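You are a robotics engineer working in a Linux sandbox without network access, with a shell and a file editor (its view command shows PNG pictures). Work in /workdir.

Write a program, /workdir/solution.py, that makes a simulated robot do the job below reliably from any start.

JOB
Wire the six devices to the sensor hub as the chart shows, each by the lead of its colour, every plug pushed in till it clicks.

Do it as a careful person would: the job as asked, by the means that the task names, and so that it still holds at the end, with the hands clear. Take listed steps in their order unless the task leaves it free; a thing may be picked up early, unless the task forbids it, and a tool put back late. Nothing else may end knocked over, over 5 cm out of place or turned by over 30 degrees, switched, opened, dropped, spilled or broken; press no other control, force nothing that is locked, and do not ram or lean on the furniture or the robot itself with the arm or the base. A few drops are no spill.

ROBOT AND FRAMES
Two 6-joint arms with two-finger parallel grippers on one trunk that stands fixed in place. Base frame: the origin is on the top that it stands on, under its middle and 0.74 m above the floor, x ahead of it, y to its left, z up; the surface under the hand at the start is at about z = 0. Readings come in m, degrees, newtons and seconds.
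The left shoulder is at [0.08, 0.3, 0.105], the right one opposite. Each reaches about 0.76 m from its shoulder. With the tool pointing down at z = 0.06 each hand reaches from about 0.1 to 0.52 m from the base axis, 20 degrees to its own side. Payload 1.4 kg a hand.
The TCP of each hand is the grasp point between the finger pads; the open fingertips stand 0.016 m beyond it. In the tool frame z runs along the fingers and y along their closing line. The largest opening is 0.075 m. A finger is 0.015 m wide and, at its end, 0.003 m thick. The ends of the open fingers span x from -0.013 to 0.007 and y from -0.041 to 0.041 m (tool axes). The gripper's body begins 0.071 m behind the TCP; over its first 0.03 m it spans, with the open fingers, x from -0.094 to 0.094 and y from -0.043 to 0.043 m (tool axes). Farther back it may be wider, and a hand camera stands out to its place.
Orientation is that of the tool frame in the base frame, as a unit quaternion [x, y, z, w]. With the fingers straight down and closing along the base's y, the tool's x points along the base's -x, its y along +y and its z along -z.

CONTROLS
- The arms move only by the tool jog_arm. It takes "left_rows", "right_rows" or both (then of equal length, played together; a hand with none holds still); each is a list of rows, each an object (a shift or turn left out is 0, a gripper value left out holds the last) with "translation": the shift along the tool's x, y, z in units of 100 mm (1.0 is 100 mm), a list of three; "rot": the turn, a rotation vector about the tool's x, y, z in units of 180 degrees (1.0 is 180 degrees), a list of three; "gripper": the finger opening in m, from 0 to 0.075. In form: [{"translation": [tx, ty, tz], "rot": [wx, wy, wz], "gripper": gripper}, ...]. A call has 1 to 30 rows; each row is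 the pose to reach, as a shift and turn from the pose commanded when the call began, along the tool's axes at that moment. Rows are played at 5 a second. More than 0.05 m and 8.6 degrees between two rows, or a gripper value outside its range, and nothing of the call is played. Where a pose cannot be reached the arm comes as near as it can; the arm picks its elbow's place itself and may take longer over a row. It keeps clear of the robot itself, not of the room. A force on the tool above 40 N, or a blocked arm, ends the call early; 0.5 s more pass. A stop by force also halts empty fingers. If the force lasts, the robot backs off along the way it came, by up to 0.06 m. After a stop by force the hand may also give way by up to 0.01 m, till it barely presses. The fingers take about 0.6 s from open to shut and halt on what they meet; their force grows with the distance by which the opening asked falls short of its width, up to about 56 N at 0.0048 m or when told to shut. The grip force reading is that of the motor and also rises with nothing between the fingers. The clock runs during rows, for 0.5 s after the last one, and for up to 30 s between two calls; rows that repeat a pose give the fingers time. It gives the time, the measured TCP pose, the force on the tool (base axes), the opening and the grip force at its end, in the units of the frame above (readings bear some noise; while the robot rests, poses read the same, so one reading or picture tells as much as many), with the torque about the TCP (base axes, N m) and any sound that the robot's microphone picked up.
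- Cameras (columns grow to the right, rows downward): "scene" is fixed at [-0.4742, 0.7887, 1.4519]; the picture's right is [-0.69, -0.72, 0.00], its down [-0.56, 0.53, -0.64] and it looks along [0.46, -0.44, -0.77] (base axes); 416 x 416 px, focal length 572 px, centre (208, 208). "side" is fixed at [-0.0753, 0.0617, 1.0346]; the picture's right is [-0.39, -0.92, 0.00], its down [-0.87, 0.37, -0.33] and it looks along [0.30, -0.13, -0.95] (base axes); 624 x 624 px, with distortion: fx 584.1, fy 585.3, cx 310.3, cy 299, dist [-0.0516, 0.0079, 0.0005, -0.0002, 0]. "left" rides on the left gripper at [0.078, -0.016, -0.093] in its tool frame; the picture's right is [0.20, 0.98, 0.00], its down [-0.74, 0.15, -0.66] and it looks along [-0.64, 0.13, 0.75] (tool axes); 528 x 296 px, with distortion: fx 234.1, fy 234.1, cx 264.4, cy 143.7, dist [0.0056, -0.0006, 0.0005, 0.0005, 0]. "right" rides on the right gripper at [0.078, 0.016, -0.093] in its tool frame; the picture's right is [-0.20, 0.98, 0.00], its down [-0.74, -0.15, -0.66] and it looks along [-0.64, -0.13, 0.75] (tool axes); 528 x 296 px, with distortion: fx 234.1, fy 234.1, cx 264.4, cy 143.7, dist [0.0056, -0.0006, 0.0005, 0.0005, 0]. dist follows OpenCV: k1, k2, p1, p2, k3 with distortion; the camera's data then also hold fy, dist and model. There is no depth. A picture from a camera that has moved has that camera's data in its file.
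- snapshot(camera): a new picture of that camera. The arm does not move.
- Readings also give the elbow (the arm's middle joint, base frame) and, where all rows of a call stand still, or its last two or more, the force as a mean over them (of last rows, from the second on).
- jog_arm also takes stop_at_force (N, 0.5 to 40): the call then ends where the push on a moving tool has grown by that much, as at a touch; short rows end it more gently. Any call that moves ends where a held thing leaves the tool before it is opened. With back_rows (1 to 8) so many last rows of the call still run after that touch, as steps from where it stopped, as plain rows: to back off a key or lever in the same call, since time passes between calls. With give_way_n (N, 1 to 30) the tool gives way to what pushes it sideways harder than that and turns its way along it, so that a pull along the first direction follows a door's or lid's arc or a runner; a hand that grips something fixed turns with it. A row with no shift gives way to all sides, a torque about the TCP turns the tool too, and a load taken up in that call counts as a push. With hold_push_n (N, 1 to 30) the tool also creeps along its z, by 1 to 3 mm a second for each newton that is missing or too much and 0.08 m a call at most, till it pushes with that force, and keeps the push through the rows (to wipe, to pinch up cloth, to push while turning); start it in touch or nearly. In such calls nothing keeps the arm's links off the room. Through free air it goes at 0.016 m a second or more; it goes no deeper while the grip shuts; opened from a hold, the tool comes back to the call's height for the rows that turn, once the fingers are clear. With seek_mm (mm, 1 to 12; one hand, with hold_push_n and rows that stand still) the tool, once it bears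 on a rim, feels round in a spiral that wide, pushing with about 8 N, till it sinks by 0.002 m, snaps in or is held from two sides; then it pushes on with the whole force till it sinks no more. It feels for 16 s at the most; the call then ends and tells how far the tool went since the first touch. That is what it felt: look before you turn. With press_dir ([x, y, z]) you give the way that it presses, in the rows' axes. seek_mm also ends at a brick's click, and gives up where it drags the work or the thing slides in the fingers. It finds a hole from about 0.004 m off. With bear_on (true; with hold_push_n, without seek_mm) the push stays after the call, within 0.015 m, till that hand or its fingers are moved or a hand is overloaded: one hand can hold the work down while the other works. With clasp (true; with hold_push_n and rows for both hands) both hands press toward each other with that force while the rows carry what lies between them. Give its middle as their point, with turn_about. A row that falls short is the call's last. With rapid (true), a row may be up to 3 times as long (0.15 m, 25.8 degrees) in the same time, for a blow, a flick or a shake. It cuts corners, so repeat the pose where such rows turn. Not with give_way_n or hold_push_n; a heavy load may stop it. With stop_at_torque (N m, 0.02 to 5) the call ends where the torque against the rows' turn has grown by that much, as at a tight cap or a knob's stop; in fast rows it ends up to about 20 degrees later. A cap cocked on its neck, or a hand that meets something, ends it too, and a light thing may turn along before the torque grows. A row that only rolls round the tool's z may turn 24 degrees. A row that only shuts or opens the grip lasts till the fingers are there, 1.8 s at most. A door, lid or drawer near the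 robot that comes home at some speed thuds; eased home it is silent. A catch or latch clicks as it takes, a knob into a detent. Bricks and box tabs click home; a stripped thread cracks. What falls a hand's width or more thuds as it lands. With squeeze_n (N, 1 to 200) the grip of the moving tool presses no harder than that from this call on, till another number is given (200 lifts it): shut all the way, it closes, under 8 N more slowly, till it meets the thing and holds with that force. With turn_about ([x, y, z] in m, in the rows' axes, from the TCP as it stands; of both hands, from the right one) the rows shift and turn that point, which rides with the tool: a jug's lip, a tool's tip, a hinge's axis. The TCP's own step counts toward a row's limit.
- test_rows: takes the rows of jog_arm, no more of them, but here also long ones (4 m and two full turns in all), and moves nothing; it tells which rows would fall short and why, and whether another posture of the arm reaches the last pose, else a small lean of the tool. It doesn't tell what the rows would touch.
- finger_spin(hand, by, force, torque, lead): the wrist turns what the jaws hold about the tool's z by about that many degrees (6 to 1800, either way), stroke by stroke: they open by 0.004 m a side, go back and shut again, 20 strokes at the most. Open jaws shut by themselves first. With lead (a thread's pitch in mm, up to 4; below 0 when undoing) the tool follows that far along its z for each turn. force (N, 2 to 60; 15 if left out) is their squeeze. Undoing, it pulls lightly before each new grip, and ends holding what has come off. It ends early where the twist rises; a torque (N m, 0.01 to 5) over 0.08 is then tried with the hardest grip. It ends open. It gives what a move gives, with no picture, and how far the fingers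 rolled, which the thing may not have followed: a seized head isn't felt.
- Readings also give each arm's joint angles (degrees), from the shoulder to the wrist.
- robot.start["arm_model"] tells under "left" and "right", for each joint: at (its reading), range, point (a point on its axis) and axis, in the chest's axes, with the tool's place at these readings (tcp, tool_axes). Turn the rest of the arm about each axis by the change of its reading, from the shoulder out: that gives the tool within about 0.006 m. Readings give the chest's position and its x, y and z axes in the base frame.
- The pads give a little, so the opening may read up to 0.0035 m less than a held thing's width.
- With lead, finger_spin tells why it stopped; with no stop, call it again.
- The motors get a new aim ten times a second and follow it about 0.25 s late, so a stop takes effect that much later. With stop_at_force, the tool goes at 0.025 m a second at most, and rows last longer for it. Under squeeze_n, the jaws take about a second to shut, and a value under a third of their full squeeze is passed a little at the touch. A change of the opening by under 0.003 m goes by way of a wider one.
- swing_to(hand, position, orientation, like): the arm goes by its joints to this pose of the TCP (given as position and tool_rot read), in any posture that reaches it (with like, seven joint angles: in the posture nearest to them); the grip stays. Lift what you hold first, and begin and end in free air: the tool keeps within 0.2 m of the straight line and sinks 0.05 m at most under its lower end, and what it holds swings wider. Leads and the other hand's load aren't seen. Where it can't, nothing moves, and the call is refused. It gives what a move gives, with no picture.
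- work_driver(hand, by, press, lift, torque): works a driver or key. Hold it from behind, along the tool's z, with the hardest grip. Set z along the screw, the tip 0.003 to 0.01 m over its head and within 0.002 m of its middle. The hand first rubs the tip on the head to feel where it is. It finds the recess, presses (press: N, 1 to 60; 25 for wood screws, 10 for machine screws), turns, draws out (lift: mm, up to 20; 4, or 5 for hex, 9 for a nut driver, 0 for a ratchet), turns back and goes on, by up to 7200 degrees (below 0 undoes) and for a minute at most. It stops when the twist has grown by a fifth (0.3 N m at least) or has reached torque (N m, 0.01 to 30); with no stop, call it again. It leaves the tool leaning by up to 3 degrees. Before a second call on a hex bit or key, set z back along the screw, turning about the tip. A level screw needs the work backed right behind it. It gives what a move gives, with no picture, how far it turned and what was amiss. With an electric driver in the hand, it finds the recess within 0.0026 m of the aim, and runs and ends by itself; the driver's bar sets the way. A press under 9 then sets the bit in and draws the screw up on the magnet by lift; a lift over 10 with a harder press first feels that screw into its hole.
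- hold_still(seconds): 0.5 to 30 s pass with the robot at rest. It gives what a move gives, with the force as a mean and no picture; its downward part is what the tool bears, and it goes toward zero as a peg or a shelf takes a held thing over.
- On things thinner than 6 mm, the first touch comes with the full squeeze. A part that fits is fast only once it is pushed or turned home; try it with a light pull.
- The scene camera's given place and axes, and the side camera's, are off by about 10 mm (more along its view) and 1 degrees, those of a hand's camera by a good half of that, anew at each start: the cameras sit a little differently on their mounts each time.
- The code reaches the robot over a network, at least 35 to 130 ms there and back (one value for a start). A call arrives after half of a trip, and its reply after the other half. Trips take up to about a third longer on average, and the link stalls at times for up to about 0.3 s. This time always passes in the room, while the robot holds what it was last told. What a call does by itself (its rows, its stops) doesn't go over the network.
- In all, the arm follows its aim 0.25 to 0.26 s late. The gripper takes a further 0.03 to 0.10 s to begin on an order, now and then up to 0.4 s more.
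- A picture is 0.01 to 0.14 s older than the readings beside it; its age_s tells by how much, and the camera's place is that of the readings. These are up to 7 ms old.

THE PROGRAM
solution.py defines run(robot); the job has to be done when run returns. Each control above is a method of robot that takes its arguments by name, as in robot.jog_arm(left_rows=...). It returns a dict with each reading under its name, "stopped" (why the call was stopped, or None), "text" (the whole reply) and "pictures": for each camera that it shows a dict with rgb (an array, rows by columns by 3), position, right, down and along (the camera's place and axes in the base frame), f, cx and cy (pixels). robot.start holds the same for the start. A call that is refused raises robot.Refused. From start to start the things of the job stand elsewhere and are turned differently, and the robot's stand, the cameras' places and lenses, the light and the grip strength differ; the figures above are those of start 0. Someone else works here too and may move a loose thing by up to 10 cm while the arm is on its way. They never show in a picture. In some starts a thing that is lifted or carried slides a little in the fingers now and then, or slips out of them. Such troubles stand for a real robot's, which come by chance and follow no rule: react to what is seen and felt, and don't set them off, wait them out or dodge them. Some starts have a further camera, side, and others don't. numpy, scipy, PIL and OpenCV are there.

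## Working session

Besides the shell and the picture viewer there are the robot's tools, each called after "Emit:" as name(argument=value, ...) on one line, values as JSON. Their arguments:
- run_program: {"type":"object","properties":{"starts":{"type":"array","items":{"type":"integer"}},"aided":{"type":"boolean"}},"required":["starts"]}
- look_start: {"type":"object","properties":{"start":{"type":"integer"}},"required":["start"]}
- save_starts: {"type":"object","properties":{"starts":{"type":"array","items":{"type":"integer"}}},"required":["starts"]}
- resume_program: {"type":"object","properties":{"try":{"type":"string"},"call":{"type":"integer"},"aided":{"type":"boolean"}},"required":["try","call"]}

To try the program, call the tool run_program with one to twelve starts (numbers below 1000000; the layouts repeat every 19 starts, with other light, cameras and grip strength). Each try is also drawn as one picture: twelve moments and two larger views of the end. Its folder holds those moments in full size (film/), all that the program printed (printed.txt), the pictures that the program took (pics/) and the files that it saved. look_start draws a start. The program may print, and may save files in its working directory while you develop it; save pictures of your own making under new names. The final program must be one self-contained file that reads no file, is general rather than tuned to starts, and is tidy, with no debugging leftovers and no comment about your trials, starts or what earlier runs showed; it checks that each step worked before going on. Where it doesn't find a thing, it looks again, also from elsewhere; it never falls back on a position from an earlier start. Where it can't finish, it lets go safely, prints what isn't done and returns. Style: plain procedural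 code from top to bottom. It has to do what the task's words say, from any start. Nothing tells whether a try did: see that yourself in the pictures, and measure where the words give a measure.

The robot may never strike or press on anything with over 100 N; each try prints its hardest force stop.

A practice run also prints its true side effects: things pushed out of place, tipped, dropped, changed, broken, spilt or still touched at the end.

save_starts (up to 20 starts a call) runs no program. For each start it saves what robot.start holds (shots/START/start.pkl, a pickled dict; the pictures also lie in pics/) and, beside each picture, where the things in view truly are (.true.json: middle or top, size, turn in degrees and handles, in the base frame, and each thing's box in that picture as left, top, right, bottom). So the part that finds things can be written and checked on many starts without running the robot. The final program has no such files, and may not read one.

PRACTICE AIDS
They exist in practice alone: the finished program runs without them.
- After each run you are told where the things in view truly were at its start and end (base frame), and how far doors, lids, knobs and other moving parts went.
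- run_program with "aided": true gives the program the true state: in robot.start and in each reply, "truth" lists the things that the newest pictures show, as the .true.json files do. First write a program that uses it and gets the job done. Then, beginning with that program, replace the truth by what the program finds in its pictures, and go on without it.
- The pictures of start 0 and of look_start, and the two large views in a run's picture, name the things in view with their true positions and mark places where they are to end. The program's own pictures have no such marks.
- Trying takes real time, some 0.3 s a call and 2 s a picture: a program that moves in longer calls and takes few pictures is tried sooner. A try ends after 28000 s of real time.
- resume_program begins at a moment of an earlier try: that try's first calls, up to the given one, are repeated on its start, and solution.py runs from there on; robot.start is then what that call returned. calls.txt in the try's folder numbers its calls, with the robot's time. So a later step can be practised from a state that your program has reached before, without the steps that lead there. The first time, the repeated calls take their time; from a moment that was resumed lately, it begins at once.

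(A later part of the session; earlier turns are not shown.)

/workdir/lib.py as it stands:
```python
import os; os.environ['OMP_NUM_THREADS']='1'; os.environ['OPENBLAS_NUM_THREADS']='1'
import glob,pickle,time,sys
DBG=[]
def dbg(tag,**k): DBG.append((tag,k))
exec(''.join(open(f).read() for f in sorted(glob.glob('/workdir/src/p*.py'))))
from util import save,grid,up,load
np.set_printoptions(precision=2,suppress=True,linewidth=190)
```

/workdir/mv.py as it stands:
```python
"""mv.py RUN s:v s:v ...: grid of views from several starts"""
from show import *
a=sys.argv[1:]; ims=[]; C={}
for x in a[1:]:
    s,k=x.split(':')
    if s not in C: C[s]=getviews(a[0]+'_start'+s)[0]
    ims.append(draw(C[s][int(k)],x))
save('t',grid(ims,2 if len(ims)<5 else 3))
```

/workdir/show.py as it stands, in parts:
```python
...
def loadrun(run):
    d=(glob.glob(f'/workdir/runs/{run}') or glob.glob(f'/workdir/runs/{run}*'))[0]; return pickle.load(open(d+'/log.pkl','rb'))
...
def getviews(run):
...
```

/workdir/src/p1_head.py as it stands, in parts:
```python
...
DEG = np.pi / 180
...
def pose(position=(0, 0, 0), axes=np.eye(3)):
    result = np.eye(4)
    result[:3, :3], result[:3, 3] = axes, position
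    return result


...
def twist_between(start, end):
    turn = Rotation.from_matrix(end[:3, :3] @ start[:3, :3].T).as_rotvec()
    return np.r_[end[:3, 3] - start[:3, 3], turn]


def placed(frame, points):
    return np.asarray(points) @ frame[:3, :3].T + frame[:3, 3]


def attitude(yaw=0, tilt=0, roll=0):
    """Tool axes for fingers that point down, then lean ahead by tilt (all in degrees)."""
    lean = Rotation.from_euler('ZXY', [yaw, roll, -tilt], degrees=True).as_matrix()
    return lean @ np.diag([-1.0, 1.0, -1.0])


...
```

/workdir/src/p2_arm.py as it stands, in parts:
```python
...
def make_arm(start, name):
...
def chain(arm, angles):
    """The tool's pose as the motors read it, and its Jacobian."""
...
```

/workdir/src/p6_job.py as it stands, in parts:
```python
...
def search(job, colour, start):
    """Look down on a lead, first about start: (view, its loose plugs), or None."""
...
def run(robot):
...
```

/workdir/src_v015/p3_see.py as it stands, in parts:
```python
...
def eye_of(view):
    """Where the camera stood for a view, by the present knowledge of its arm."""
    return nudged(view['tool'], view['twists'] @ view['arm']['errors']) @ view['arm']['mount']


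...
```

Emit:
run_program(starts=[0,1,2,6,8,13], aided=true)

```text
start 0: the program ran to its end; ended at 801 s after 555 calls; force stops 0; side effects: sw grey lead is still touched; picture: runs/019_start0/film.png
truly, at the start (base frame, m): grey lead middle [0.224, 0.185, 0.003]; grey plug middle [0.345, 0.223, 0.007], turned -88.0 degrees; grey plug middle [0.348, 0.159, 0.007], turned -88.0 degrees; yellow lead middle [0.211, 0.069, 0.004]; yellow plug middle [0.337, 0.093, 0.007], turned -95.0 degrees; yellow plug middle [0.329, 0.024, 0.007], turned -91.0 degrees; orange lead middle [0.22, 0.319, 0.003]; orange plug middle [0.334, 0.373, 0.007], turned -79.0 degrees; orange plug middle [0.347, 0.31, 0.007], turned -79.0 degrees; blue lead middle [0.197, -0.149, 0.003]; blue plug middle [0.317, -0.186, 0.007], turned -122.0 degrees; blue plug middle [0.284, -0.241, 0.007], turned -122.0 degrees; green lead middle [0.213, -0.401, 0.003]; green plug middle [0.318, -0.33, 0.007], turned -70.0 degrees; green plug middle [0.339, -0.39, 0.007], turned -70.0 degrees; purple lead middle [0.259, 0.001, 0.003]
truly, at the end (base frame, m): grey lead middle [0.275, 0.215, 0.013]; grey plug middle [0.307, 0.396, 0.007], turned -68.0 degrees; grey plug middle [0.405, 0.075, 0.035], turned -91.0 degrees; yellow lead middle [0.303, 0.204, 0.022]; yellow plug middle [0.404, 0.117, 0.035], turned -91.0 degrees; yellow plug middle [0.404, 0.296, 0.035], turned -88.0 degrees; orange lead middle [0.26, 0.28, 0.009]; orange plug middle [0.305, 0.443, 0.007], turned -32.0 degrees; orange plug middle [0.404, 0.207, 0.034], turned -91.0 degrees; blue lead middle [0.308, -0.076, 0.026]; blue plug middle [0.405, -0.183, 0.034], turned -91.0 degrees; blue plug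 middle [0.405, 0.033, 0.034], turned -90.0 degrees; green lead middle [0.306, -0.183, 0.019]; green plug middle [0.404, -0.273, 0.034], turned -90.0 degrees; green plug middle [0.404, -0.093, 0.034], turned -89.0 degrees; purple lead middle [0.259, 0.0, 0.003]
dev limit
filled 8 clock 800.7

start 1: the program ran to its end; ended at 550 s after 367 calls; force stops 1, the hardest at 40 N; side effects: none; picture: runs/019_start1/film.png
truly, at the start (base frame, m): grey lead middle [0.175, 0.083, 0.003]; grey plug middle [0.262, 0.158, 0.007], turned -69.0 degrees; grey plug middle [0.29, 0.141, 0.007], turned -52.0 degrees; yellow lead middle [0.179, -0.015, 0.005]; yellow plug middle [0.3, 0.01, 0.007], turned 106.0 degrees; yellow plug middle [0.29, -0.049, 0.008], turned 64.0 degrees; orange lead middle [0.241, 0.283, 0.003]; orange plug middle [0.368, 0.292, 0.007], turned -100.0 degrees; orange plug middle [0.356, 0.229, 0.007], turned -100.0 degrees; blue lead middle [0.24, -0.281, 0.005]; blue plug middle [0.364, -0.244, 0.007], turned -83.0 degrees; blue plug middle [0.36, -0.302, 0.007], turned -87.0 degrees; green lead middle [0.191, -0.361, 0.004]; green plug middle [0.308, -0.404, 0.007], turned -122.0 degrees; green plug middle [0.274, -0.458, 0.007], turned -125.0 degrees; purple lead middle [0.252, -0.171, 0.003]
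truly, at the end (base frame, m): grey lead middle [0.314, 0.131, 0.027]; grey plug middle [0.405, 0.286, 0.035], turned -88.0 degrees; grey plug middle [0.405, -0.025, 0.035], turned -91.0 degrees; yellow lead middle [0.289, 0.106, 0.019]; yellow plug middle [0.405, 0.017, 0.035], turned 90.0 degrees; yellow plug middle [0.405, 0.197, 0.035], turned 90.0 degrees; orange lead middle [0.314, -0.001, 0.019]; orange plug middle [0.405, -0.109, 0.035], turned -91.0 degrees; orange plug middle [0.405, 0.107, 0.035], turned -90.0 degrees; blue lead middle [0.315, -0.211, 0.03]; blue plug middle [0.405, -0.068, 0.035], turned -82.0 degrees; blue plug middle [0.405, -0.283, 0.034], turned -89.0 degrees; green lead middle [0.298, -0.277, 0.027]; green plug middle [0.405, -0.373, 0.035], turned -91.0 degrees; green plug middle [0.404, -0.193, 0.035], turned -89.0 degrees; purple lead middle [0.324, -0.294, 0.038]
filled 12 clock 549.7

start 2: the program ran to its end; ended at 801 s after 559 calls; force stops 0; side effects: none; picture: runs/019_start2/film.png
truly, at the start (base frame, m): grey lead middle [0.229, 0.125, 0.003]; grey plug middle [0.331, 0.201, 0.007], turned -68.0 degrees; grey plug middle [0.355, 0.142, 0.007], turned -68.0 degrees; yellow lead middle [0.231, -0.026, 0.004]; yellow plug middle [0.336, 0.046, 0.007], turned -68.0 degrees; yellow plug middle [0.357, -0.015, 0.007], turned -70.0 degrees; orange lead middle [0.25, 0.3, 0.003]; orange plug middle [0.373, 0.333, 0.007], turned -89.0 degrees; orange plug middle [0.373, 0.269, 0.007], turned -89.0 degrees; blue lead middle [0.256, -0.175, 0.003]; blue plug middle [0.38, -0.201, 0.007], turned -116.0 degrees; blue plug middle [0.351, -0.258, 0.007], turned -116.0 degrees; green lead middle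 [0.296, -0.382, 0.003]; green plug middle [0.409, -0.324, 0.007], turned -77.0 degrees; green plug middle [0.423, -0.387, 0.007], turned -77.0 degrees; purple lead middle [0.284, -0.093, 0.004]
truly, at the end (base frame, m): grey lead middle [0.366, 0.178, 0.017]; grey plug middle [0.454, 0.336, 0.035], turned -87.0 degrees; grey plug middle [0.455, 0.025, 0.035], turned -90.0 degrees; yellow lead middle [0.378, 0.074, 0.021]; yellow plug middle [0.369, -0.119, 0.01], turned 155.0 degrees; yellow plug middle [0.451, 0.245, 0.035], turned -86.0 degrees; orange lead middle [0.366, 0.069, 0.026]; orange plug middle [0.455, -0.058, 0.035], turned -92.0 degrees; orange plug middle [0.454, 0.157, 0.034], turned -88.0 degrees; blue lead middle [0.345, -0.131, 0.018]; blue plug middle [0.454, -0.018, 0.036], turned -89.0 degrees; blue plug middle [0.454, -0.233, 0.034], turned -91.0 degrees; green lead middle [0.308, -0.347, 0.008]; green plug middle [0.455, -0.323, 0.034], turned -90.0 degrees; green plug middle [0.369, -0.471, 0.007], turned -131.0 degrees; purple lead middle [0.364, -0.218, 0.016]
dev limit
filled 9 clock 801.2

start 6: the program ran to its end; ended at 803 s after 516 calls; force stops 1, the hardest at 40 N; side effects: none; picture: runs/019_start6/film.png
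truly, at the start (base frame, m): grey lead middle [0.305, 0.175, 0.005]; grey plug middle [0.398, 0.235, 0.008], turned 133.0 degrees; grey plug middle [0.43, 0.189, 0.007], turned 93.0 degrees; yellow lead middle [0.282, 0.06, 0.003]; yellow plug middle [0.41, 0.08, 0.007], turned -90.0 degrees; yellow plug middle [0.399, 0.018, 0.007], turned -99.0 degrees; orange lead middle [0.267, 0.389, 0.003]; orange plug middle [0.391, 0.413, 0.007], turned -93.0 degrees; orange plug middle [0.387, 0.349, 0.007], turned -93.0 degrees; blue lead middle [0.256, -0.155, 0.003]; blue plug middle [0.381, -0.176, 0.007], turned -114.0 degrees; blue plug middle [0.354, -0.235, 0.007], turned -114.0 degrees; green lead middle [0.291, -0.313, 0.003]; green plug middle [0.414, -0.284, 0.007], turned -91.0 degrees; green plug middle [0.412, -0.348, 0.007], turned -91.0 degrees; purple lead middle [0.25, -0.025, 0.003]
truly, at the end (base frame, m): grey lead middle [0.374, 0.23, 0.022]; grey plug middle [0.454, 0.387, 0.034], turned 135.0 degrees; grey plug middle [0.455, 0.075, 0.035], turned 90.0 degrees; yellow lead middle [0.353, 0.207, 0.022]; yellow plug middle [0.455, 0.117, 0.034], turned -90.0 degrees; yellow plug middle [0.454, 0.297, 0.034], turned -89.0 degrees; orange lead middle [0.364, 0.1, 0.021]; orange plug middle [0.455, -0.009, 0.034], turned -91.0 degrees; orange plug middle [0.455, 0.207, 0.035], turned -90.0 degrees; blue lead middle [0.311, -0.159, 0.009]; blue plug middle [0.455, -0.183, 0.034], turned -90.0 degrees; blue plug middle [0.339, -0.28, 0.007], turned -142.0 degrees; green lead middle [0.353, -0.179, 0.02]; green plug middle [0.453, -0.272, 0.035], turned -92.0 degrees; green plug middle [0.454, -0.094, 0.036], turned -89.0 degrees; purple lead middle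 [0.34, -0.202, 0.015]
dev limit
filled 10 clock 802.8

start 8: the program ran to its end; ended at 772 s after 503 calls; force stops 0; side effects: none; picture: runs/019_start8/film.png
truly, at the start (base frame, m): grey lead middle [0.19, 0.064, 0.004]; grey plug middle [0.282, 0.151, 0.007], turned -60.0 degrees; grey plug middle [0.313, 0.095, 0.007], turned -63.0 degrees; yellow lead middle [0.29, 0.042, 0.003]; yellow plug middle [0.412, 0.073, 0.007], turned -91.0 degrees; yellow plug middle [0.412, 0.009, 0.007], turned -91.0 degrees; orange lead middle [0.234, 0.338, 0.003]; orange plug middle [0.359, 0.316, 0.007], turned -114.0 degrees; orange plug middle [0.332, 0.258, 0.007], turned -114.0 degrees; blue lead middle [0.265, -0.192, 0.004]; blue plug middle [0.391, -0.184, 0.008], turned -98.0 degrees; blue plug middle [0.379, -0.245, 0.007], turned -101.0 degrees; green lead middle [0.203, -0.311, 0.003]; green plug middle [0.33, -0.313, 0.007], turned -106.0 degrees; green plug middle [0.312, -0.375, 0.007], turned -106.0 degrees; purple lead middle [0.299, -0.145, 0.004]
truly, at the end (base frame, m): grey lead middle [0.366, 0.178, 0.022]; grey plug middle [0.455, 0.337, 0.035], turned -89.0 degrees; grey plug middle [0.455, 0.025, 0.035], turned -91.0 degrees; yellow lead middle [0.357, 0.152, 0.02]; yellow plug middle [0.455, 0.067, 0.035], turned -90.0 degrees; yellow plug middle [0.455, 0.247, 0.035], turned -89.0 degrees; orange lead middle [0.353, 0.071, 0.031]; orange plug middle [0.454, -0.058, 0.035], turned -92.0 degrees; orange plug middle [0.455, 0.157, 0.034], turned -90.0 degrees; blue lead middle [0.344, -0.127, 0.018]; blue plug middle [0.455, -0.017, 0.036], turned -90.0 degrees; blue plug middle [0.455, -0.233, 0.035], turned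 -90.0 degrees; green lead middle [0.372, -0.235, 0.021]; green plug middle [0.454, -0.323, 0.034], turned -91.0 degrees; green plug middle [0.454, -0.143, 0.034], turned -90.0 degrees; purple lead middle [0.363, -0.255, 0.018]
filled 12 clock 771.5

start 13: the program ran to its end; ended at 801 s after 547 calls; force stops 0; side effects: sw orange lead a is still touched; picture: runs/019_start13/film.png
truly, at the start (base frame, m): grey lead middle [0.253, 0.019, 0.004]; grey plug middle [0.378, 0.043, 0.007], turned -94.0 degrees; grey plug middle [0.373, -0.021, 0.007], turned -94.0 degrees; yellow lead middle [0.267, -0.022, 0.003]; yellow plug middle [0.39, 0.01, 0.007], turned -90.0 degrees; yellow plug middle [0.39, -0.054, 0.007], turned -90.0 degrees; orange lead middle [0.288, 0.117, 0.003]; orange plug middle [0.388, 0.195, 0.007], turned -67.0 degrees; orange plug middle [0.413, 0.136, 0.007], turned -67.0 degrees; blue lead middle [0.298, -0.338, 0.003]; blue plug middle [0.389, -0.249, 0.007], turned -60.0 degrees; blue plug middle [0.421, -0.305, 0.007], turned -60.0 degrees; green lead middle [0.258, -0.445, 0.003]; green plug middle [0.376, -0.398, 0.007], turned -83.0 degrees; green plug middle [0.384, -0.462, 0.007], turned -83.0 degrees; purple lead middle [0.225, -0.143, 0.003]
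truly, at the end (base frame, m): grey lead middle [0.349, -0.151, 0.021]; grey plug middle [0.187, -0.224, 0.007], turned 103.0 degrees; grey plug middle [0.455, -0.025, 0.035], turned -90.0 degrees; yellow lead middle [0.36, -0.123, 0.023]; yellow plug middle [0.203, -0.205, 0.007], turned 96.0 degrees; yellow plug middle [0.454, 0.016, 0.034], turned -88.0 degrees; orange lead middle [0.357, 0.002, 0.02]; orange plug middle [0.437, -0.111, 0.036], turned -90.0 degrees; orange plug middle [0.455, 0.107, 0.035], turned -90.0 degrees; blue lead middle [0.345, -0.175, 0.014]; blue plug middle [0.455, -0.067, 0.034], turned -89.0 degrees; blue plug middle [0.455, -0.283, 0.035], turned -90.0 degrees; green lead middle [0.357, -0.281, 0.019]; green plug middle [0.455, -0.372, 0.035], turned -92.0 degrees; green plug middle [0.455, -0.193, 0.034], turned -89.0 degrees; purple lead middle [0.347, -0.237, 0.031]
dev limit
filled 8 clock 800.9
```

```bash
cd /workdir; cat > b2.py <<'EOF'
"""b2.py RUN: br.py, with clean attempts folded"""
import subprocess,sys,re,glob
runs=[r.split('/')[-1] for a in sys.argv[1:] for r in sorted(glob.glob('runs/%s*'%a))]
out=subprocess.run(['python3','br.py']+runs,capture_output=True,text=True); print(out.stderr[-500:],end='')
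line=''; 
for l in out.stdout.splitlines():
    if l.endswith(' OK') and len(re.findall(r' L\d',l))==1 and '[' not in l and '<' not in l and 'GAVE' not in l and 'nopath' not in l:
        line+=' %s%s%s%s'%(l.split()[2][0],re.search(r'>s(\d+)',l).group(1),'' if re.search(r'>0 ',l) else 'e','^' if 'arch' in l else ''); continue
    if re.fullmatch(r'\d+ v\d+ \w+ ',l): line+=' ?'; continue
    if line: print('  ok:'+line); line=''
    print(l)
if line: print('  ok:'+line)
EOF
python3 b2.py 019
```

```text
== 019_start0  plan y3 g4 g0 o2 y1 p7 o6 b9 b5 g10 p11 g8
  ok: y3
84 v19 grey 346,155 y3 m0.03|343,219 y3 m0.04 >s4 l hov20 m0.05 p-6/0 E0,15,22,25,28,35>0 G-0.1 m0.49 A-2.4 m0.28 L23:1/5/11 OK 
  PARK
116 v24 oran 334,368 y11 m0.01|346,305 y11 m0.01 >s6 l hov25 m0.01 p-2/0 E0,15,22,25,28,35>0 G-1.0 m0.02 down
135 v27 grey 356,224 y27 m0.05 >s0 l hov28 m0.08 p-8/0 E0,15,22,25,28,35>0 G0.8 m0.50 arch5 A0.2 m0.39 L31 GAVE:3/6 GAVE L32 GAVE:3/5 GAVE down
  ok: o2
229 v38 yell 338,-9 y-27 m0.01 >s1 l hov39 m0.02 p-1/-1 E256,15,22,178,116,41>26 [236 the held thing left the tool] G3.3 m0.07 A1.0 m0.39 L42 GAVE:-3/-1 [253 the held thing left the tool]
257 v43 grey 341,388 y49 m0.04 >s0 l hov44 m0.05 p-2/0 E45,15,22,25,28,35>26 G-0.6 m0.58 A0.3 m0.27 L47 GAVE:6/9 GAVE L48:3/6/8 L49 GAVE:4/9 GAVE down
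  ok: y1
369 v55 grey 294,387 y53 m0.06 >s0 l hov56 m0.05 p-2/0 E116,139,22,91,63,36>42 NOGRIP 6.0 drag GAVE GAVE GAVE GAVE GAVE GAVE GAVE GAVE GAVE GAVE
  ok: ? ? ? ? ?
416 v62 grey  nopath[352, -53, 135] GAVE
422 v63 purp 376,-53 y-37 m0.01|339,-106 y-37 m0.01 >s7 l GAVE nopath[352, -53, 135] GAVE
432 v64 purp 376,-53 y-37 m0.01|339,-106 y-37 m0.01 >s7 l GAVE nopath[352, -53, 135] GAVE
442 v65 purp 376,-53 y-37 m0.01|339,-106 y-36 m0.01 >s7 l GAVE nopath[352, -53, 135] GAVE
451 v66 purp 376,-52 y-37 m0.01|339,-106 y-36 m0.01 >s7 l GAVE GAVE GAVE GAVE GAVE GAVE GAVE GAVE GAVE
  ok: ? ? ? ? ?
483 v72 oran  GAVE GAVE GAVE GAVE GAVE GAVE GAVE GAVE
  ok: ? ? ? ? ?
512 v78 oran  GAVE GAVE GAVE GAVE GAVE GAVE GAVE GAVE
  ok: ? ? ? ? ?
542 v84 oran  GAVE GAVE GAVE GAVE GAVE GAVE GAVE GAVE
  ok: ? ? ? ? ? ?
574 v91 blue 319,-190 y-31 m0.01|286,-246 y-31 m0.01 >s9 r hov92 m0.01 p-1/0 E0,15,22,25,28,35>0 G0.6 m0.03 A0.4 m0.05 L95 GAVE:3/7 GAVE L96 GAVE:1/2 GAVE down
  ok: b9e b5^ g10
736 v112 gree 283,-517 y-63 m0.01 >s8 r hov113 m0.02 p-2/0 E0,15,22,25,28,35>0 G-0.0 m0.11 arch2 A-1.8 m0.10 L116:-1/1/3 L117:3/6/11 OK GAVE GAVE GAVE GAVE GAVE GAVE GAVE GAVE
  ok: ?
== 019_start1  plan g0 y3 g4 o2 y1 p7 b9 g10 g8 p11 b5 o6 
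  PARK
56 v14 oran 367,298 y-12 m0.01|355,234 y-12 m0.01 >s6 l hov15 m0.01 p-1/0 E0,25,28,35>0 [64 F 40 N] G1.0 m0.02 down
77 v17 grey 262,164 y21 m0.03|289,146 y37 m0.03 >s0 l hov18 m0.05 p-3/0 E0,46,134,25,28,35>0 G2.0 m0.27 A2.9 m0.43 L21:1/4/10/14 GAVE OK
  ok: y3 g4^ o2 ?
227 v38 yell 394,37 y-15 m0.08 >s1 l hov39 m0.01 p1/0 E73,25,28,35>-17 NOGRIP 6.5 drag
  ok: y1 p7 b9 g10 g8^ ? ? p11^ b5 o6
== 019_start13  nopath[326, 22, 140] plan o2 y3 g4 p7 b9 g10 g8 p11 o6 g0 y1 b5
49 v13 oran 416,142 y23 m0.01|391,201 y22 m0.01 >s2 l hov14 m0.02 p-1/0 E0,15,25,28,35>0 G0.4 m0.01 A0.0 m0.03 L17:4/7/14 OK nopath[375, 10, 135] nopath[383, 80, 135]
  ok: y3 g4e p7
193 v33 blue 422,-301 y29 m0.01 >s9 r hov34 m0.01 p-2/0 E0,15,25,28,35>0 G-0.2 m0.02 A-0.0 m0.03 L37 GAVE:1/4 GAVE L38:-0/2/4 L39:1/6/13 OK
252 v40 gree 376,-396 y7 m0.01|383,-459 y7 m0.01 >s10 r hov41 m0.01 p-1/0 E0,15,22,25,28,35>0 G0.1 m0.14 A0.4 m0.07 L44 GAVE:-0/3 GAVE L45:3/6/12 OK
  ok: ? ? ? ? ? ? ? ? ? ? ? ? ? b5 ? ? ? ? ? ?
396 v70 gree  nopath[382, 80, 135]
  ok: ? ? ? ? ? ? ? ? ? ? ?
436 v82 gree  nopath[382, 80, 135]
  ok: ? ? ? ? ? ? ? g8
503 v95 purp 329,19 y61 m0.03 >s11 r hov96 m0.02 p-0 E4,15,31,65,92,90>0 G0.2 m0.14 A-0.7 m0.21 L99 GAVE:-3/1 GAVE L100 GAVE:-1/3 GAVE down nopath[395, 104, 135] nopath[381, 80, 135]
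  ok: ? ? ? ?
580 v105 grey 400,-76 y102 m0.26 >s0 l(180, 39) hov106 m0.60 p13/0
  ok: ? ?
601 v109 grey 401,-76 y102 m0.20 >s0 l(180, 39) hov110 m0.58 p14/0
  ok: ? ?
622 v113 grey 456,-163 y-45 m0.31 >s0 NO GRIP
629 v114 oran 352,300 y53 m0.01 >s6 l hov115 m0.02 p0/0 E0,15,22,25,28,35>0 G0.0 m0.03 A-0.2 m0.10 L118:2/4/7 L119:2/4/7 L120:2/4/7 A-0.6 m0.13 L122:2/5/7 L123:2/5/7 L124:1/4/7 down
743 v125 oran 355,-53 y-54 m0.03 >s6 l hov126 m0.01 p-2/0 E45,91,48,25,28,35>-17 NOGRIP 5.5 drag
  ok: ? ?
775 v129 oran 316,-29 y-71 m0.03 >s6 l hov130 m0.01 p2/0 E45,15,22,70,28,35>26 G1.2 m0.03 A0.2 m0.09
== 019_start2  plan y3 g4 g0 o2 y1 p7 o6 b9 b5 g10 p11 g8
  ok: y3
83 v19 grey 352,141 y23 m0.03|328,201 y22 m0.04 >s4 l hov20 m0.04 p-3/0 E0,15,22,25,28,35>0 G1.3 m0.25 A-2.1 m0.17 L23:3/7/14 OK 
  PARK
114 v24 oran 372,332 y0 m0.01|373,268 y0 m0.01 >s6 l hov25 m0.01 p-2/0 E0,15,22,25,28,35>0 G0.1 m0.03 down
  ok: g0^
173 v32 oran 358,383 y4 m0.01|373,256 y-14 m0.09 >s2 l hov33 m0.11 p0/0 E40,15,22,49,28,35>26 G0.9 m0.22 A1.2 m0.03 L36 GAVE:1/4 GAVE L37:-1/2/3 L38:-0/2/4 L39:-1/1/4 down
  ok: o2
296 v45 yell 405,-50 y-11 m0.01 >s1 l hov46 m0.01 p-1/0 E0,15,22,25,28,35>0 G0.2 m0.01 A0.5 m0.28 L49 GAVE:4/7 GAVE L50 GAVE:4/8 GAVE down
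  ok: y1e p7 o6 b9 b5^
547 v76 gree 406,-326 y13 m0.01|420,-388 y13 m0.01 >s10 r hov77 m0.01 p-2/0 E0,15,22,25,28,35>0 G0.5 m0.07 A-0.0 m0.11 L80:-2/1/7/11 OK 
  PARK
579 v81 gree 365,-551 y-52 m0.01 >s8 r hov82 m0.02 p-2/0 E0,15,22,25,28,35>0 G0.5 m0.08 down
  ok: ? ? ?
609 v87 purp 319,-97 y-78 m0.05 >s11 l(0, 39) hov88 m0.09 p1 E28,15,22,85,52,35>26 G1.4 m0.20 nopath[349, -192, 72] nopath[319, -192, 72] down
642 v90 purp 340,-123 y-54 m0.01 >s11 r hov91 m0.01 p-2 E0,60,22,25,28,35>0 G1.4 m0.04 A-2.5 m0.23 A-2.3 m0.18 L95:0/2/5 L96 GAVE:0/2 <pop, pop> GAVE down EMPTY3
  ok: ? ?
760 v103 yell 377,-126 y-125 m0.11 >s3 l nopath[383, -117, 68]
  ok: ? ?
784 v106 yell 371,-125 y-140 m0.10 >s3 r(180, 20)
== 019_start6  plan y3 g4 g0 o2 y1 p7 o6 b9 b5 g10 p11 g8
  ok: y3
88 v19 grey 394,238 y42 m0.04|425,191 y1 m0.06 >s4 l hov20 m0.20 p-0/0 E0,15,25,28,35>0 G4.9 m0.36 A-3.1 m0.29 L23:4/7/14 OK 
  PARK
124 v24 oran 384,352 y-4 m0.01|388,416 y-4 m0.01 >s2 l hov25 m0.01 p-1/0 E0,15,22,25,28,35>0 G2.5 m0.02 down
143 v27 grey 417,213 y28 m0.04 >s0 l hov28 m0.07 p-2/0 E0,15,25,28,35>0 G2.6 m0.21 A-0.1 m0.39 L31:2/6/12 OK nopath[372, 19, 135]
  ok: y1
209 v37 oran 370,409 y10 m0.09 >s2 l hov38 m0.11 p-2/0 E143,63,22,25,28,35>42 [222 F 40 N] G3.0 m0.02 A0.6 m0.03 L41:5/9/13 OK
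  ok: p7 o6 b9e
366 v57 blue 369,-266 y-24 m0.01 >s5 r hov58 m0.01 p-3/0 E39,269,390,25,28,35>-17 NOGRIP 6.3 drag
  ok: ? ?
389 v61 blue 326,-265 y-45 m0.01 >s5 l nopath[319, -257, 68]
395 v62 blue 327,-265 y-45 m0.01 >s5 l nopath[319, -257, 68]
401 v63 blue 327,-265 y-45 m0.01 >s5 l nopath[319, -257, 68]
  ok: g10
438 v69 gree 360,-478 y-51 m0.01 >s8 r hov70 m0.01 p-2/0 E0,15,22,25,28,35>0 G-1.5 m0.06 arch2 A-2.4 m0.10 L73:3/5/8 L74:4/8/15 OK
488 v75 purp 356,-139 y-42 m0.13 >s11 r hov76 m0.02 p-5 E196,17,23,113,95,61>26 G1.6 minf arch4 A1.5 m0.15 L79 GAVE:-4/-1 GAVE L80 GAVE:-2/1 GAVE down REACH
  ok: ? ? ? ? ? ? ? ? ? ? ? ? ? ? ? ? ? ? ? ? ? ? ? ? ? ? ? ? ? ? ? ? ? ? ? ?
== 019_start8  plan o2 y3 g4 g0 y1 p7 o6 b9 b5 g10 p11 g8
56 v14 oran 358,319 y-25 m0.01|331,261 y-25 m0.01 >s2 l hov15 m0.01 p1/0 E0,15,22,25,28,35>0 G1.6 m0.03 A0.3 m0.04 L18:0/4/11 OK 
  PARK
91 v19 grey 279,152 y28 m0.02|310,98 y28 m0.04 >s4 r hov20 m0.04 p-5/0 E32,15,22,76,73,39>26 G1.3 m0.18 down 
  PARK
125 v22 grey 282,158 y28 m0.02|344,148 y42 m0.03 >s0 l hov23 m0.06 p-8/0 E0,52,47,25,28,35>0 G0.8 m0.40 down
146 v25 yell 408,76 y-1 m0.01|408,11 y-1 m0.01 >s3 l hov26 m0.01 p0/0 E0,15,22,25,28,35>0 G0.6 m0.01 A-0.2 m0.04 L29:1/4/11/14 OK 
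  PARK nopath[388, 11, 135]
178 v30 yell 418,8 y8 m0.01 >s1 l hov31 m0.01 p-2/0 E0,15,25,28,35>0 G-0.8 m0.01 down
198 v33 grey 332,149 y40 m0.02 >s4 r hov34 m0.03 p-5/-1 E0,57,40,25,28,35>0 G1.6 m0.37 A-1.1 m0.24 L37:3/7/15 OK 
  PARK
238 v38 oran 372,356 y48 m0.01 >s6 l hov39 m0.02 p-0/0 E0,15,22,25,28,35>0 G1.0 m0.02 down
259 v41 grey 289,159 y39 m0.02 >s0 l hov42 m0.06 p-5/0 E0,43,54,25,28,35>0 G1.7 m0.38 A2.3 m0.26 L45 GAVE:4/6 GAVE L46:4/6/8 L47 GAVE:4/6 GAVE down
332 v48 grey 335,342 y60 m0.05 >s0 l hov49 m0.04 p-2/0 E87,59,79,41,28,35>-30 NOGRIP 2.5 drag
  ok: g0e y1 p7 o6 b9
550 v75 blue 404,-164 y-10 m0.01 >s5 l hov76 m0.01 p-3/-1 E3,15,22,68,78,40>0 NOGRIP 25.6
572 v77 blue 406,-161 y-9 m0.01 >s5 l hov78 m0.01 p-3/0 E86,15,22,88,57,50>26 nopath[420, -164, 27] NOGRIP 25.5 nopath[389, -155, 110]
  ok: b5e^
631 v84 gree 326,-311 y-16 m0.01|308,-374 y-16 m0.01 >s10 r hov85 m0.01 p-2/0 E0,15,22,25,28,35>0 G1.7 m0.08 A0.1 m0.07 L88:1/3/10 OK 
  PARK
662 v89 purp 440,-130 y7 m0.01 >s11 r hov90 m0.00 p-1 E0,25,28,35>0 G0.3 m0.01 down
  ok: g8 p11
```

```bash
cd /workdir; cat > t9.py <<'EOF'
from show import *
F={}
for run in ['015_start0','015_start1','015_start2','015_start6','015_start8']:
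    L,st,job=loadrun(run)
    for i,(tag,t,c,d,truth) in enumerate(L):
        if tag=='look': name=d['arm']
        if tag=='reply': rep=d
        if tag=='push' and not rep['stopped']: F.setdefault(d['force'],[]).append(-rep[name+'_ft_force'][0])
for k,v in F.items(): print(k,np.percentile(v,[0,10,50,90,100]))
EOF
python3 t9.py; python3 show.py 019_start0 376 402 reply,sockets,extra,look | cut -c1-170 | head -24; python3 mv.py 019 0:55 0:56 13:45 13:46 6:80 6:81 2:84 2:87 1:37
```

```text
9 [ 0.7  4.   6.5  8.9 11.5]
16 [11.3 12.9 17.8 23.5 29.4]
19 [19.2  21.71 25.65 33.16 35.4 ]
22 [22.9  24.19 29.35 34.51 35.8 ]
376 c260 v56 move l [312. 412.  27.] off [0.7 0.9 1.3] [ 0.1  0.1 -0.2] rest 2 
377 c261 v56 move l [312. 412.  20.] off [0.3 1.2 0.2] [-0.   0.1  0. ] rest 0 T
381 c263 v56 move l [287. 378.  21.] off [ 1.8  1.8 -0.5] [-0.1 -0.5  0. ] rest 2 
382 c264 v56 move l [287. 378.  18.] off [ 1.4 -0.3  0.3] [ 0.3 -0.  -0.1] rest 1 T
384 c265 v56 grip 0.006 False
384 c265 v56 note {'s': 'drag'}
386 266 OUT OF REACH a turn about the tool's z of: [10.0, -130.0]
chest position: [0.0001, -0.0002, 0.1051]
chest axes: [[1.0, 0.0, 0.0], [0.0, 1.0, 0.0], [0.0, 0.0, 1.0]]
388 268 OUT OF REACH a turn about the tool's z of: [10.0, -130.0]
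chest position: [0.0001, -0.0002, 0.1051]
chest axes: [[1.0, 0.0, 0.0], [0.0, 1.0, 0.0], [0.0, 0.0, 1.0]]
388 c268 v56 plan {'cost': np.float64(0.8898753702988372), 'order': ['g0', 'p7', 'o6', 'b9', 'b5', 'g10', 'p11', 'g8']}
390 269 OUT OF REACH a turn about the tool's z of: [10.0, -130.0]
chest position: [0.0001, -0.0002, 0.1051]
chest axes: [[1.0, 0.0, 0.0], [0.0, 1.0, 0.0], [0.0, 0.0, 1.0]]
390 270 OUT OF REACH a turn about the tool's z of: [10.0, -130.0]
chest position: [0.0001, -0.0002, 0.1051]
chest axes: [[1.0, 0.0, 0.0], [0.0, 1.0, 0.0], [0.0, 0.0, 1.0]]
391 271 OUT OF REACH a turn about the tool's z of: [10.0, -130.0]
chest position: [0.0001, -0.0002, 0.1051]
chest axes: [[1.0, 0.0, 0.0], [0.0, 1.0, 0.0], [0.0, 0.0, 1.0]]
392 272 OUT OF REACH a turn about the tool's z of: [10.0, -130.0]
chest position: [0.0001, -0.0002, 0.1051]
```

View /workdir/v/t.png

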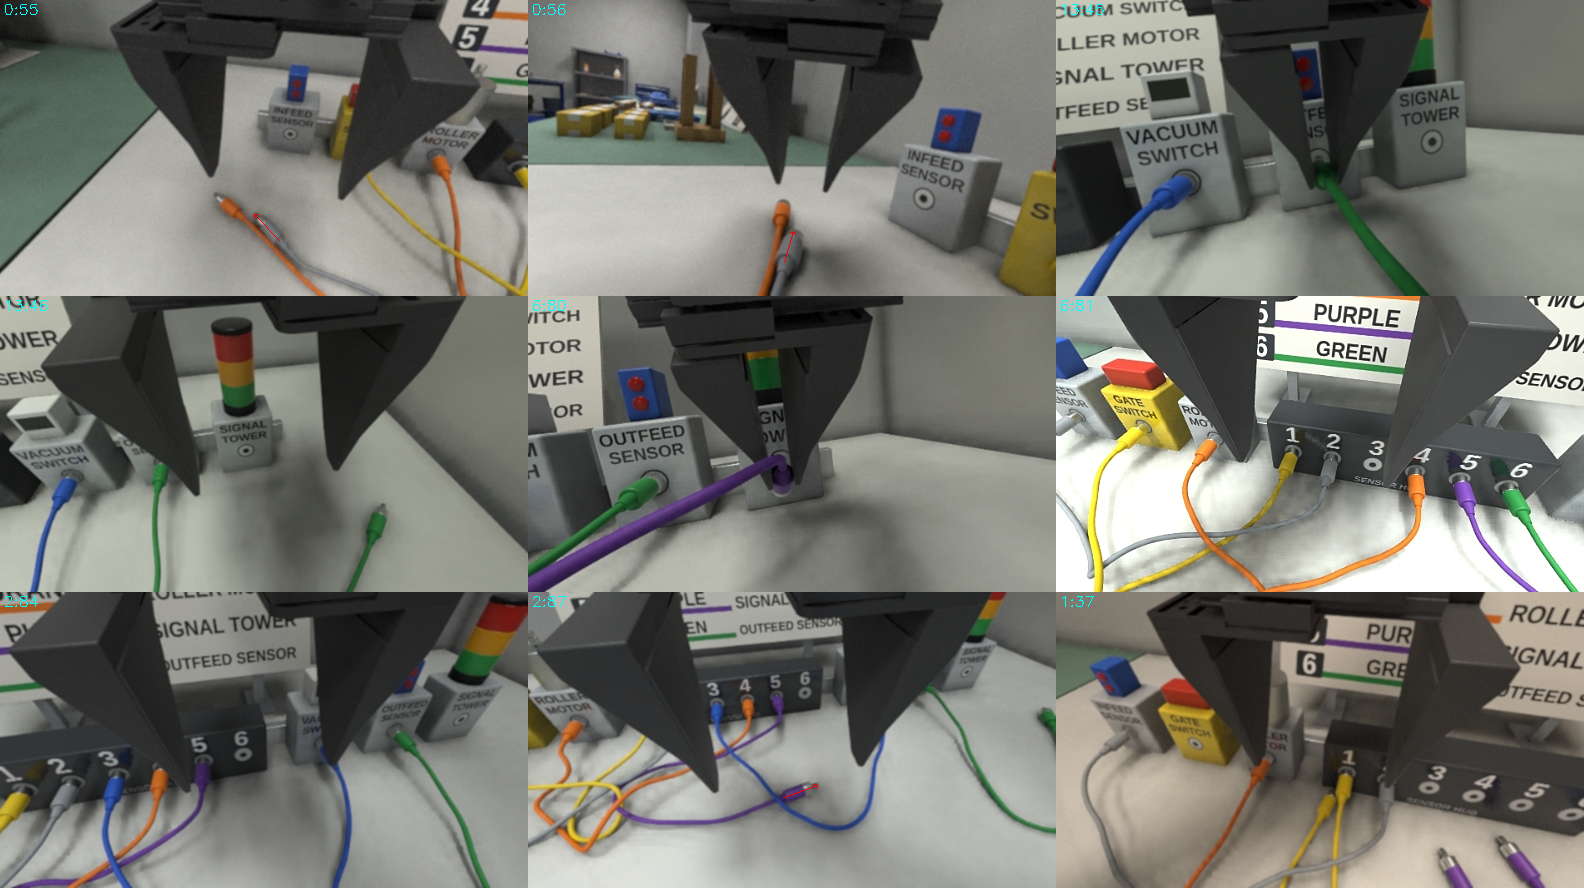

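```bash
cd /workdir; cat > t12.py <<'EOF'
from show import *
L,st,job=loadrun('019_start0')
print((job['arms']['left']['range']/DEG).round())
for tag,t,c,d,truth in L:
    if tag=='look' and 370<t<425: print('%.0f'%t,d['arm'],(d['now']/DEG).round(),(d['tool'][:3,3]*1e3).round())
    if tag=='stopped' and 384<t<391: print(t,d['text'][:330].replace('\n',' | '))
for run,col,t0,t1 in (('019_start13','green',250,300),('019_start2','green',545,582),('019_start13','orange',48,85)):
  L,st,job=loadrun(run)
  for tag,t,c,d,truth in L:
    if tag=='look' and t0<t<t1: print('%.0f'%t,[((q['centre'][0]*1e3//1),(q['centre'][1]*1e3//1),(q['centre'][2]*1e3//1),q['yaw']+90) for q in truth if q['name']==col+' plug'])
EOF
python3 t12.py
```

```text
[[-148.  -88.    2.  -88.    2. -118.]
 [ 173.  118.  175.   88.  178.  118.]]
374 left [-10. -26. 143.  32. 113.  37.] [294. 383.  64.]
386.0 ut of reach, approached as far as the arm can: row 9 (row 9: the arm would meet the robot's body; short by 0.004 m and 3.0 degrees) | right_position: [0.2637, -0.3658, 0.1955] | right_tool_rot: [0.01, 0.996, 0.012, 0.083] | right_ft_force: [-0.8, 0.0, 0.5] | right_torque: [0.0, -0.02, 0.0] | right_finger_gap: 0.075 | right_grasp_force: 0.1 | 
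388.1 of reach, approached as far as the arm can: row 1 (row 1: the arm would meet the robot's body; short by 0.013 m and 3.0 degrees) | right_position: [0.2637, -0.3658, 0.1955] | right_tool_rot: [0.01, 0.996, 0.012, 0.083] | right_ft_force: [0.5, -0.3, -0.3] | right_torque: [-0.01, 0.0, -0.01] | right_finger_gap: 0.075 | right_grasp_force: 0.1 | 
389.5  of reach, approached as far as the arm can: row 1 (row 1: the arm would meet the robot's body; short by 0.031 m and 2.0 degrees) | right_position: [0.2637, -0.3658, 0.1955] | right_tool_rot: [0.01, 0.996, 0.012, 0.083] | right_ft_force: [-0.3, -0.4, -0.5] | right_torque: [0.0, 0.02, 0.01] | right_finger_gap: 0.075 | right_grasp_force: 0.1 | 
390.4  of reach, approached as far as the arm can: row 1 (row 1: the arm would meet the robot's body; short by 0.032 m and 2.0 degrees) | right_position: [0.2637, -0.3658, 0.1955] | right_tool_rot: [0.01, 0.996, 0.012, 0.083] | right_ft_force: [0.0, 0.2, -0.5] | right_torque: [-0.02, 0.01, 0.03] | right_finger_gap: 0.075 | right_grasp_force: 0.0 | 
399 right [35. 25. 72. 84. 94. 38.] [333. -89. 133.]
402 right [49.  5. 98. 79. 96. 52.] [216. -92. 131.]
406 right [12.  9. 92. 79. 92. 14.] [ 324. -242.  137.]
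409 right [ 19. -16. 116.  80.  93.  22.] [ 207. -243.  134.]
413 right [-16.  12.  90.  80.  90. -13.] [ 326. -388.  134.]
416 right [-26. -13. 114.  81.  89. -23.] [ 205. -385.  135.]
422 right [35. 25. 72. 84. 94. 38.] [332. -88. 133.]
252 [(376.0, -398.0, 7.0, 7.0), (384.0, -462.0, 7.0, 7.0)]
256 [(376.0, -398.0, 7.0, 7.0), (384.0, -462.0, 7.0, 7.0)]
260 [(377.0, -399.0, 7.0, 6.0), (384.0, -462.0, 7.0, 7.0)]
264 [(403.0, -411.0, 56.0, 0.0), (397.0, -475.0, 7.0, 4.0)]
267 [(439.0, -374.0, 36.0, -1.0), (405.0, -522.0, 7.0, -25.0)]
281 [(436.0, -369.0, 35.0, -1.0), (372.0, -575.0, 7.0, -44.0)]
297 [(455.0, -373.0, 36.0, -1.0), (372.0, -577.0, 7.0, -44.0)]
300 [(455.0, -373.0, 36.0, -1.0), (372.0, -577.0, 7.0, -44.0)]
547 [(409.0, -324.0, 7.0, 13.0), (423.0, -387.0, 7.0, 13.0)]
551 [(409.0, -324.0, 7.0, 13.0), (423.0, -387.0, 7.0, 13.0)]
555 [(412.0, -325.0, 8.0, 12.0), (423.0, -387.0, 7.0, 13.0)]
559 [(401.0, -360.0, 56.0, 0.0), (422.0, -390.0, 7.0, 11.0)]
563 [(441.0, -323.0, 37.0, 0.0), (428.0, -461.0, 7.0, -19.0)]
579 [(455.0, -323.0, 34.0, 0.0), (368.0, -546.0, 7.0, -52.0)]
49 [(388.0, 195.0, 7.0, 23.0), (413.0, 136.0, 7.0, 23.0)]
53 [(388.0, 195.0, 7.0, 23.0), (413.0, 136.0, 7.0, 23.0)]
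57 [(388.0, 195.0, 7.0, 23.0), (413.0, 137.0, 7.0, 24.0)]
61 [(388.0, 200.0, 7.0, 14.0), (397.0, 146.0, 55.0, 1.0)]
64 [(386.0, 237.0, 7.0, 27.0), (436.0, 106.0, 34.0, 0.0)]
83 [(350.0, 296.0, 7.0, 53.0), (455.0, 107.0, 35.0, 0.0)]
```

View /workdir/runs/019_start0/film.png

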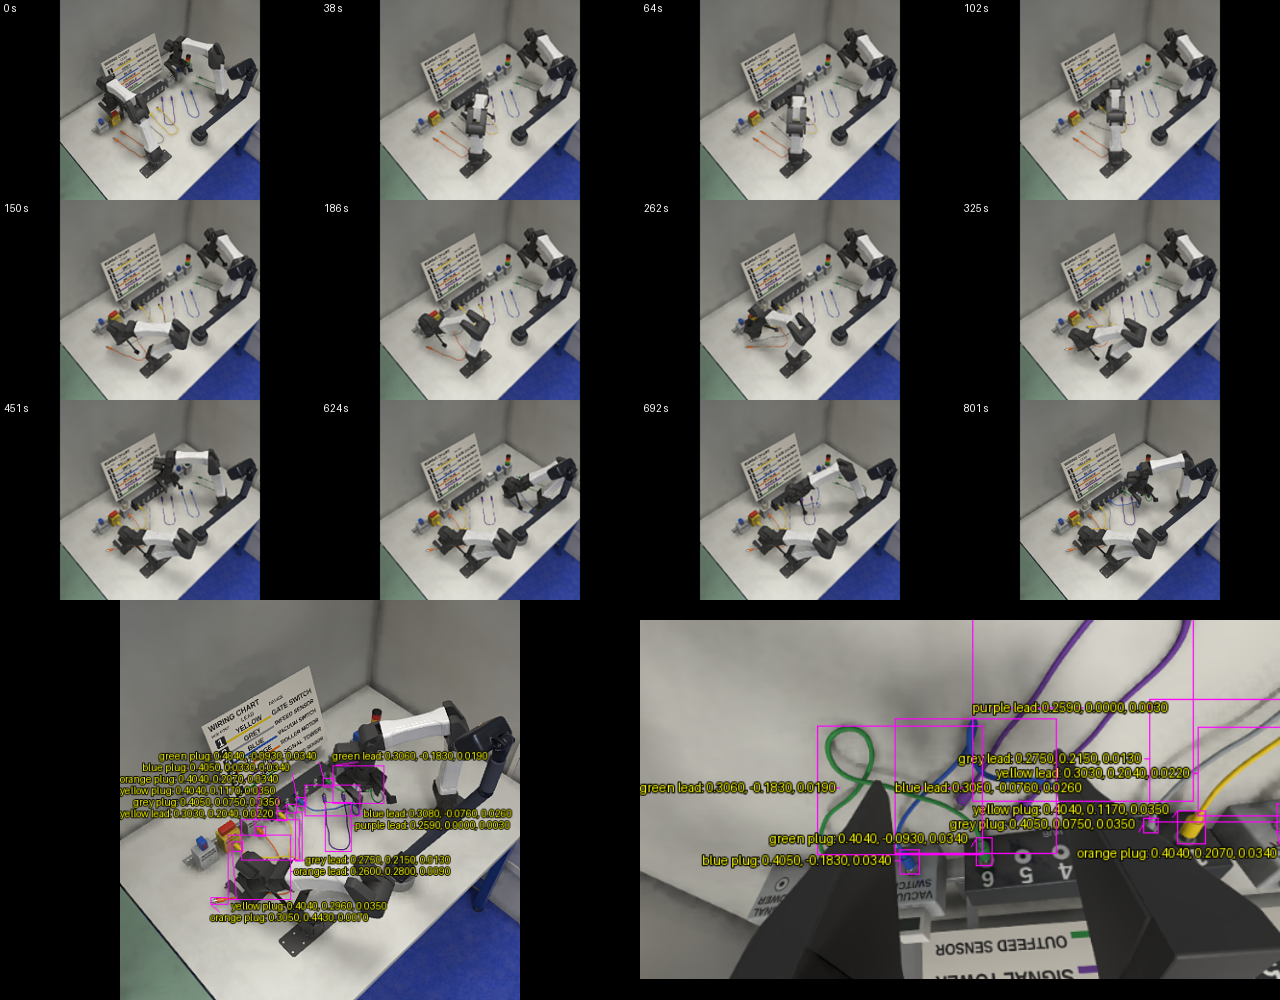

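```bash
cd /workdir; cat > t12.py <<'EOF'
from show import *
for run,k,px in (('019_start13',46,[(400,105),(520,205)]),('019_start0',55,[(5,265),(150,112)])):
    V,job=getviews(run); v=V[k]; e=eye_of(v)
    for x,y in px:
        r=e[:3,:3]@v['arm']['lens']['rays'][295-y,527-x]; print(run,(e[:3,3]-r*e[2,3]/r[2]).round(3))
EOF
python3 t12.py; python3 al.py 019_start13 | tail -9 | cut -c1-200; python3 mv.py 019 13:117 13:118 13:121 13:114
```

```text
019_start13 [ 0.57 -0.73  0.  ]
019_start13 [ 0.37 -0.74  0.  ]
019_start0 [0.21 0.62 0.  ]
019_start0 [0.47 0.63 0.  ]
v45 gree s10 r0 true [-9.5  2.6 -0.8] y-1 p-3 | aimed [-10.1   4.4   0.3] estp -0 | s-1.5,1.6 s1.2,1.1 s2.5,1.0 s3.1,0.6 6 12 SNAP
v63 blue s5 r0 true [-5.5  0.   2.4] y0 p2 | aimed [-7.6  2.8  2. ] estp 0 | s-0.6,-0.3 s0.7,-0.3 5 12 SNAP
v94 gree s8 r0 true [-8.5 -1.   2.4] y0 p2 | aimed [-7.7  0.9  0.1] estp -0 | s1.0,2.5 s1.4,1.0 5 9 15 SNAP
v118 oran s6 r-10 true [-8.5 -4.   1.9] y0 p1 | aimed [-8.4 -2.4  0.1] estp 0 | s0.6,-0.2 s1.4,-1.4 s1.9,-2.5 4 7
v119 oran s6 r-10 true [-9.5 -3.  -4.1] y0 p1 | aimed [-8.4 -1.  -5.8] estp -0 | s0.7,-1.8 s1.4,-2.7 s1.9,-3.7 4 7
v120 oran s6 r-10 true [-8.5 -2.   6.9] y0 p1 | aimed [-9.2 -2.4  4.8] estp -0 | s0.8,5.9 s1.2,4.7 s1.9,4.1 4 7
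v122 oran s6 r-10 true [-8.5  5.   1.9] y0 p1 | aimed [-8.9  5.4  0.2] estp -0 | s1.1,-1.2 s1.9,-2.0 s2.2,-2.3 5 7
v123 oran s6 r-10 true [-8.5 -3.   1.9] y0 p1 | aimed [-7.8 -1.5  0.4] estp -0 | s1.0,-0.3 s1.7,-1.0 s2.2,-1.8 5 7
v124 oran s6 r-10 true [-7.5  1.  -6.1] y0 p1 | aimed [-6.4  2.3 -8.4] estp -0 | s0.6,-8.7 s1.2,-9.6 4 7
```

View /workdir/v/t.png

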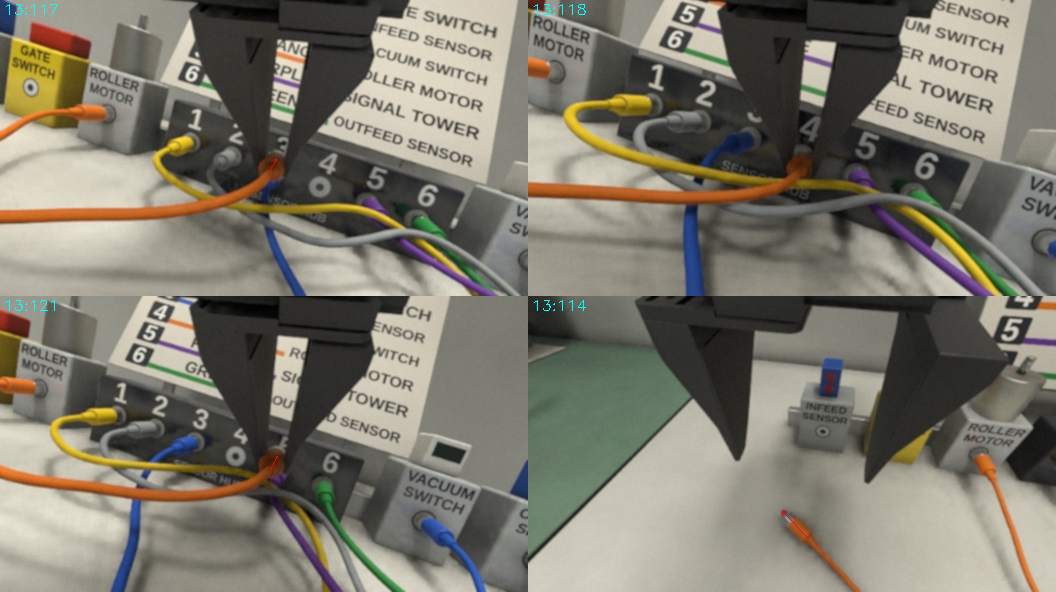

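```bash
cd /workdir; cat src/p1_head.py src/p2_arm.py > solution.py; cat >> solution.py <<'EOF'

def dbg(*a, **k): pass
def run(robot):
    import re
    arm = make_arm(robot.start, 'left')
    start = chain(arm, arm['now'])[0]
    shown = 0
    for tilt in (39, 20, 5):
      for z in (0.02, 0.085):
        out = []
        for yaw, y in ((0, .3), (0, .25), (0, .35), (0, .2), (0, .4), (40, .35), (40, .3), (-40, .25)):
            xs = np.arange(0.36, 0.16, -0.01); rows = []
            for x in xs:
                tw = twist_between(start, pose([x, y, z], attitude(yaw, tilt))).reshape(2, 3) @ start[:3, :3]
                rows.append({'translation': list(tw[0] * 10), 'rot': list(tw[1] / np.pi)})
            t = robot.test_rows(left_rows=rows)['text']
            if not shown: print(t[:500]); shown = 1
            m = re.search(r'rows? (\d+)', t)
            if m:
                x = xs[int(m.group(1)) - 1]; c = placed(pose([x, y, z], attitude(yaw, tilt)), [0.078, -0.016, -0.093])
                out.append('%d,%.2f:x%.2f r%.0f%s' % (yaw, y, x, np.hypot(c[0] - .08, c[1] - .3) * 1e3, 'B' if 'body' in t[:300] else ''))
        print(tilt, z, ' | '.join(out))
EOF
```

```text
(no output)
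```

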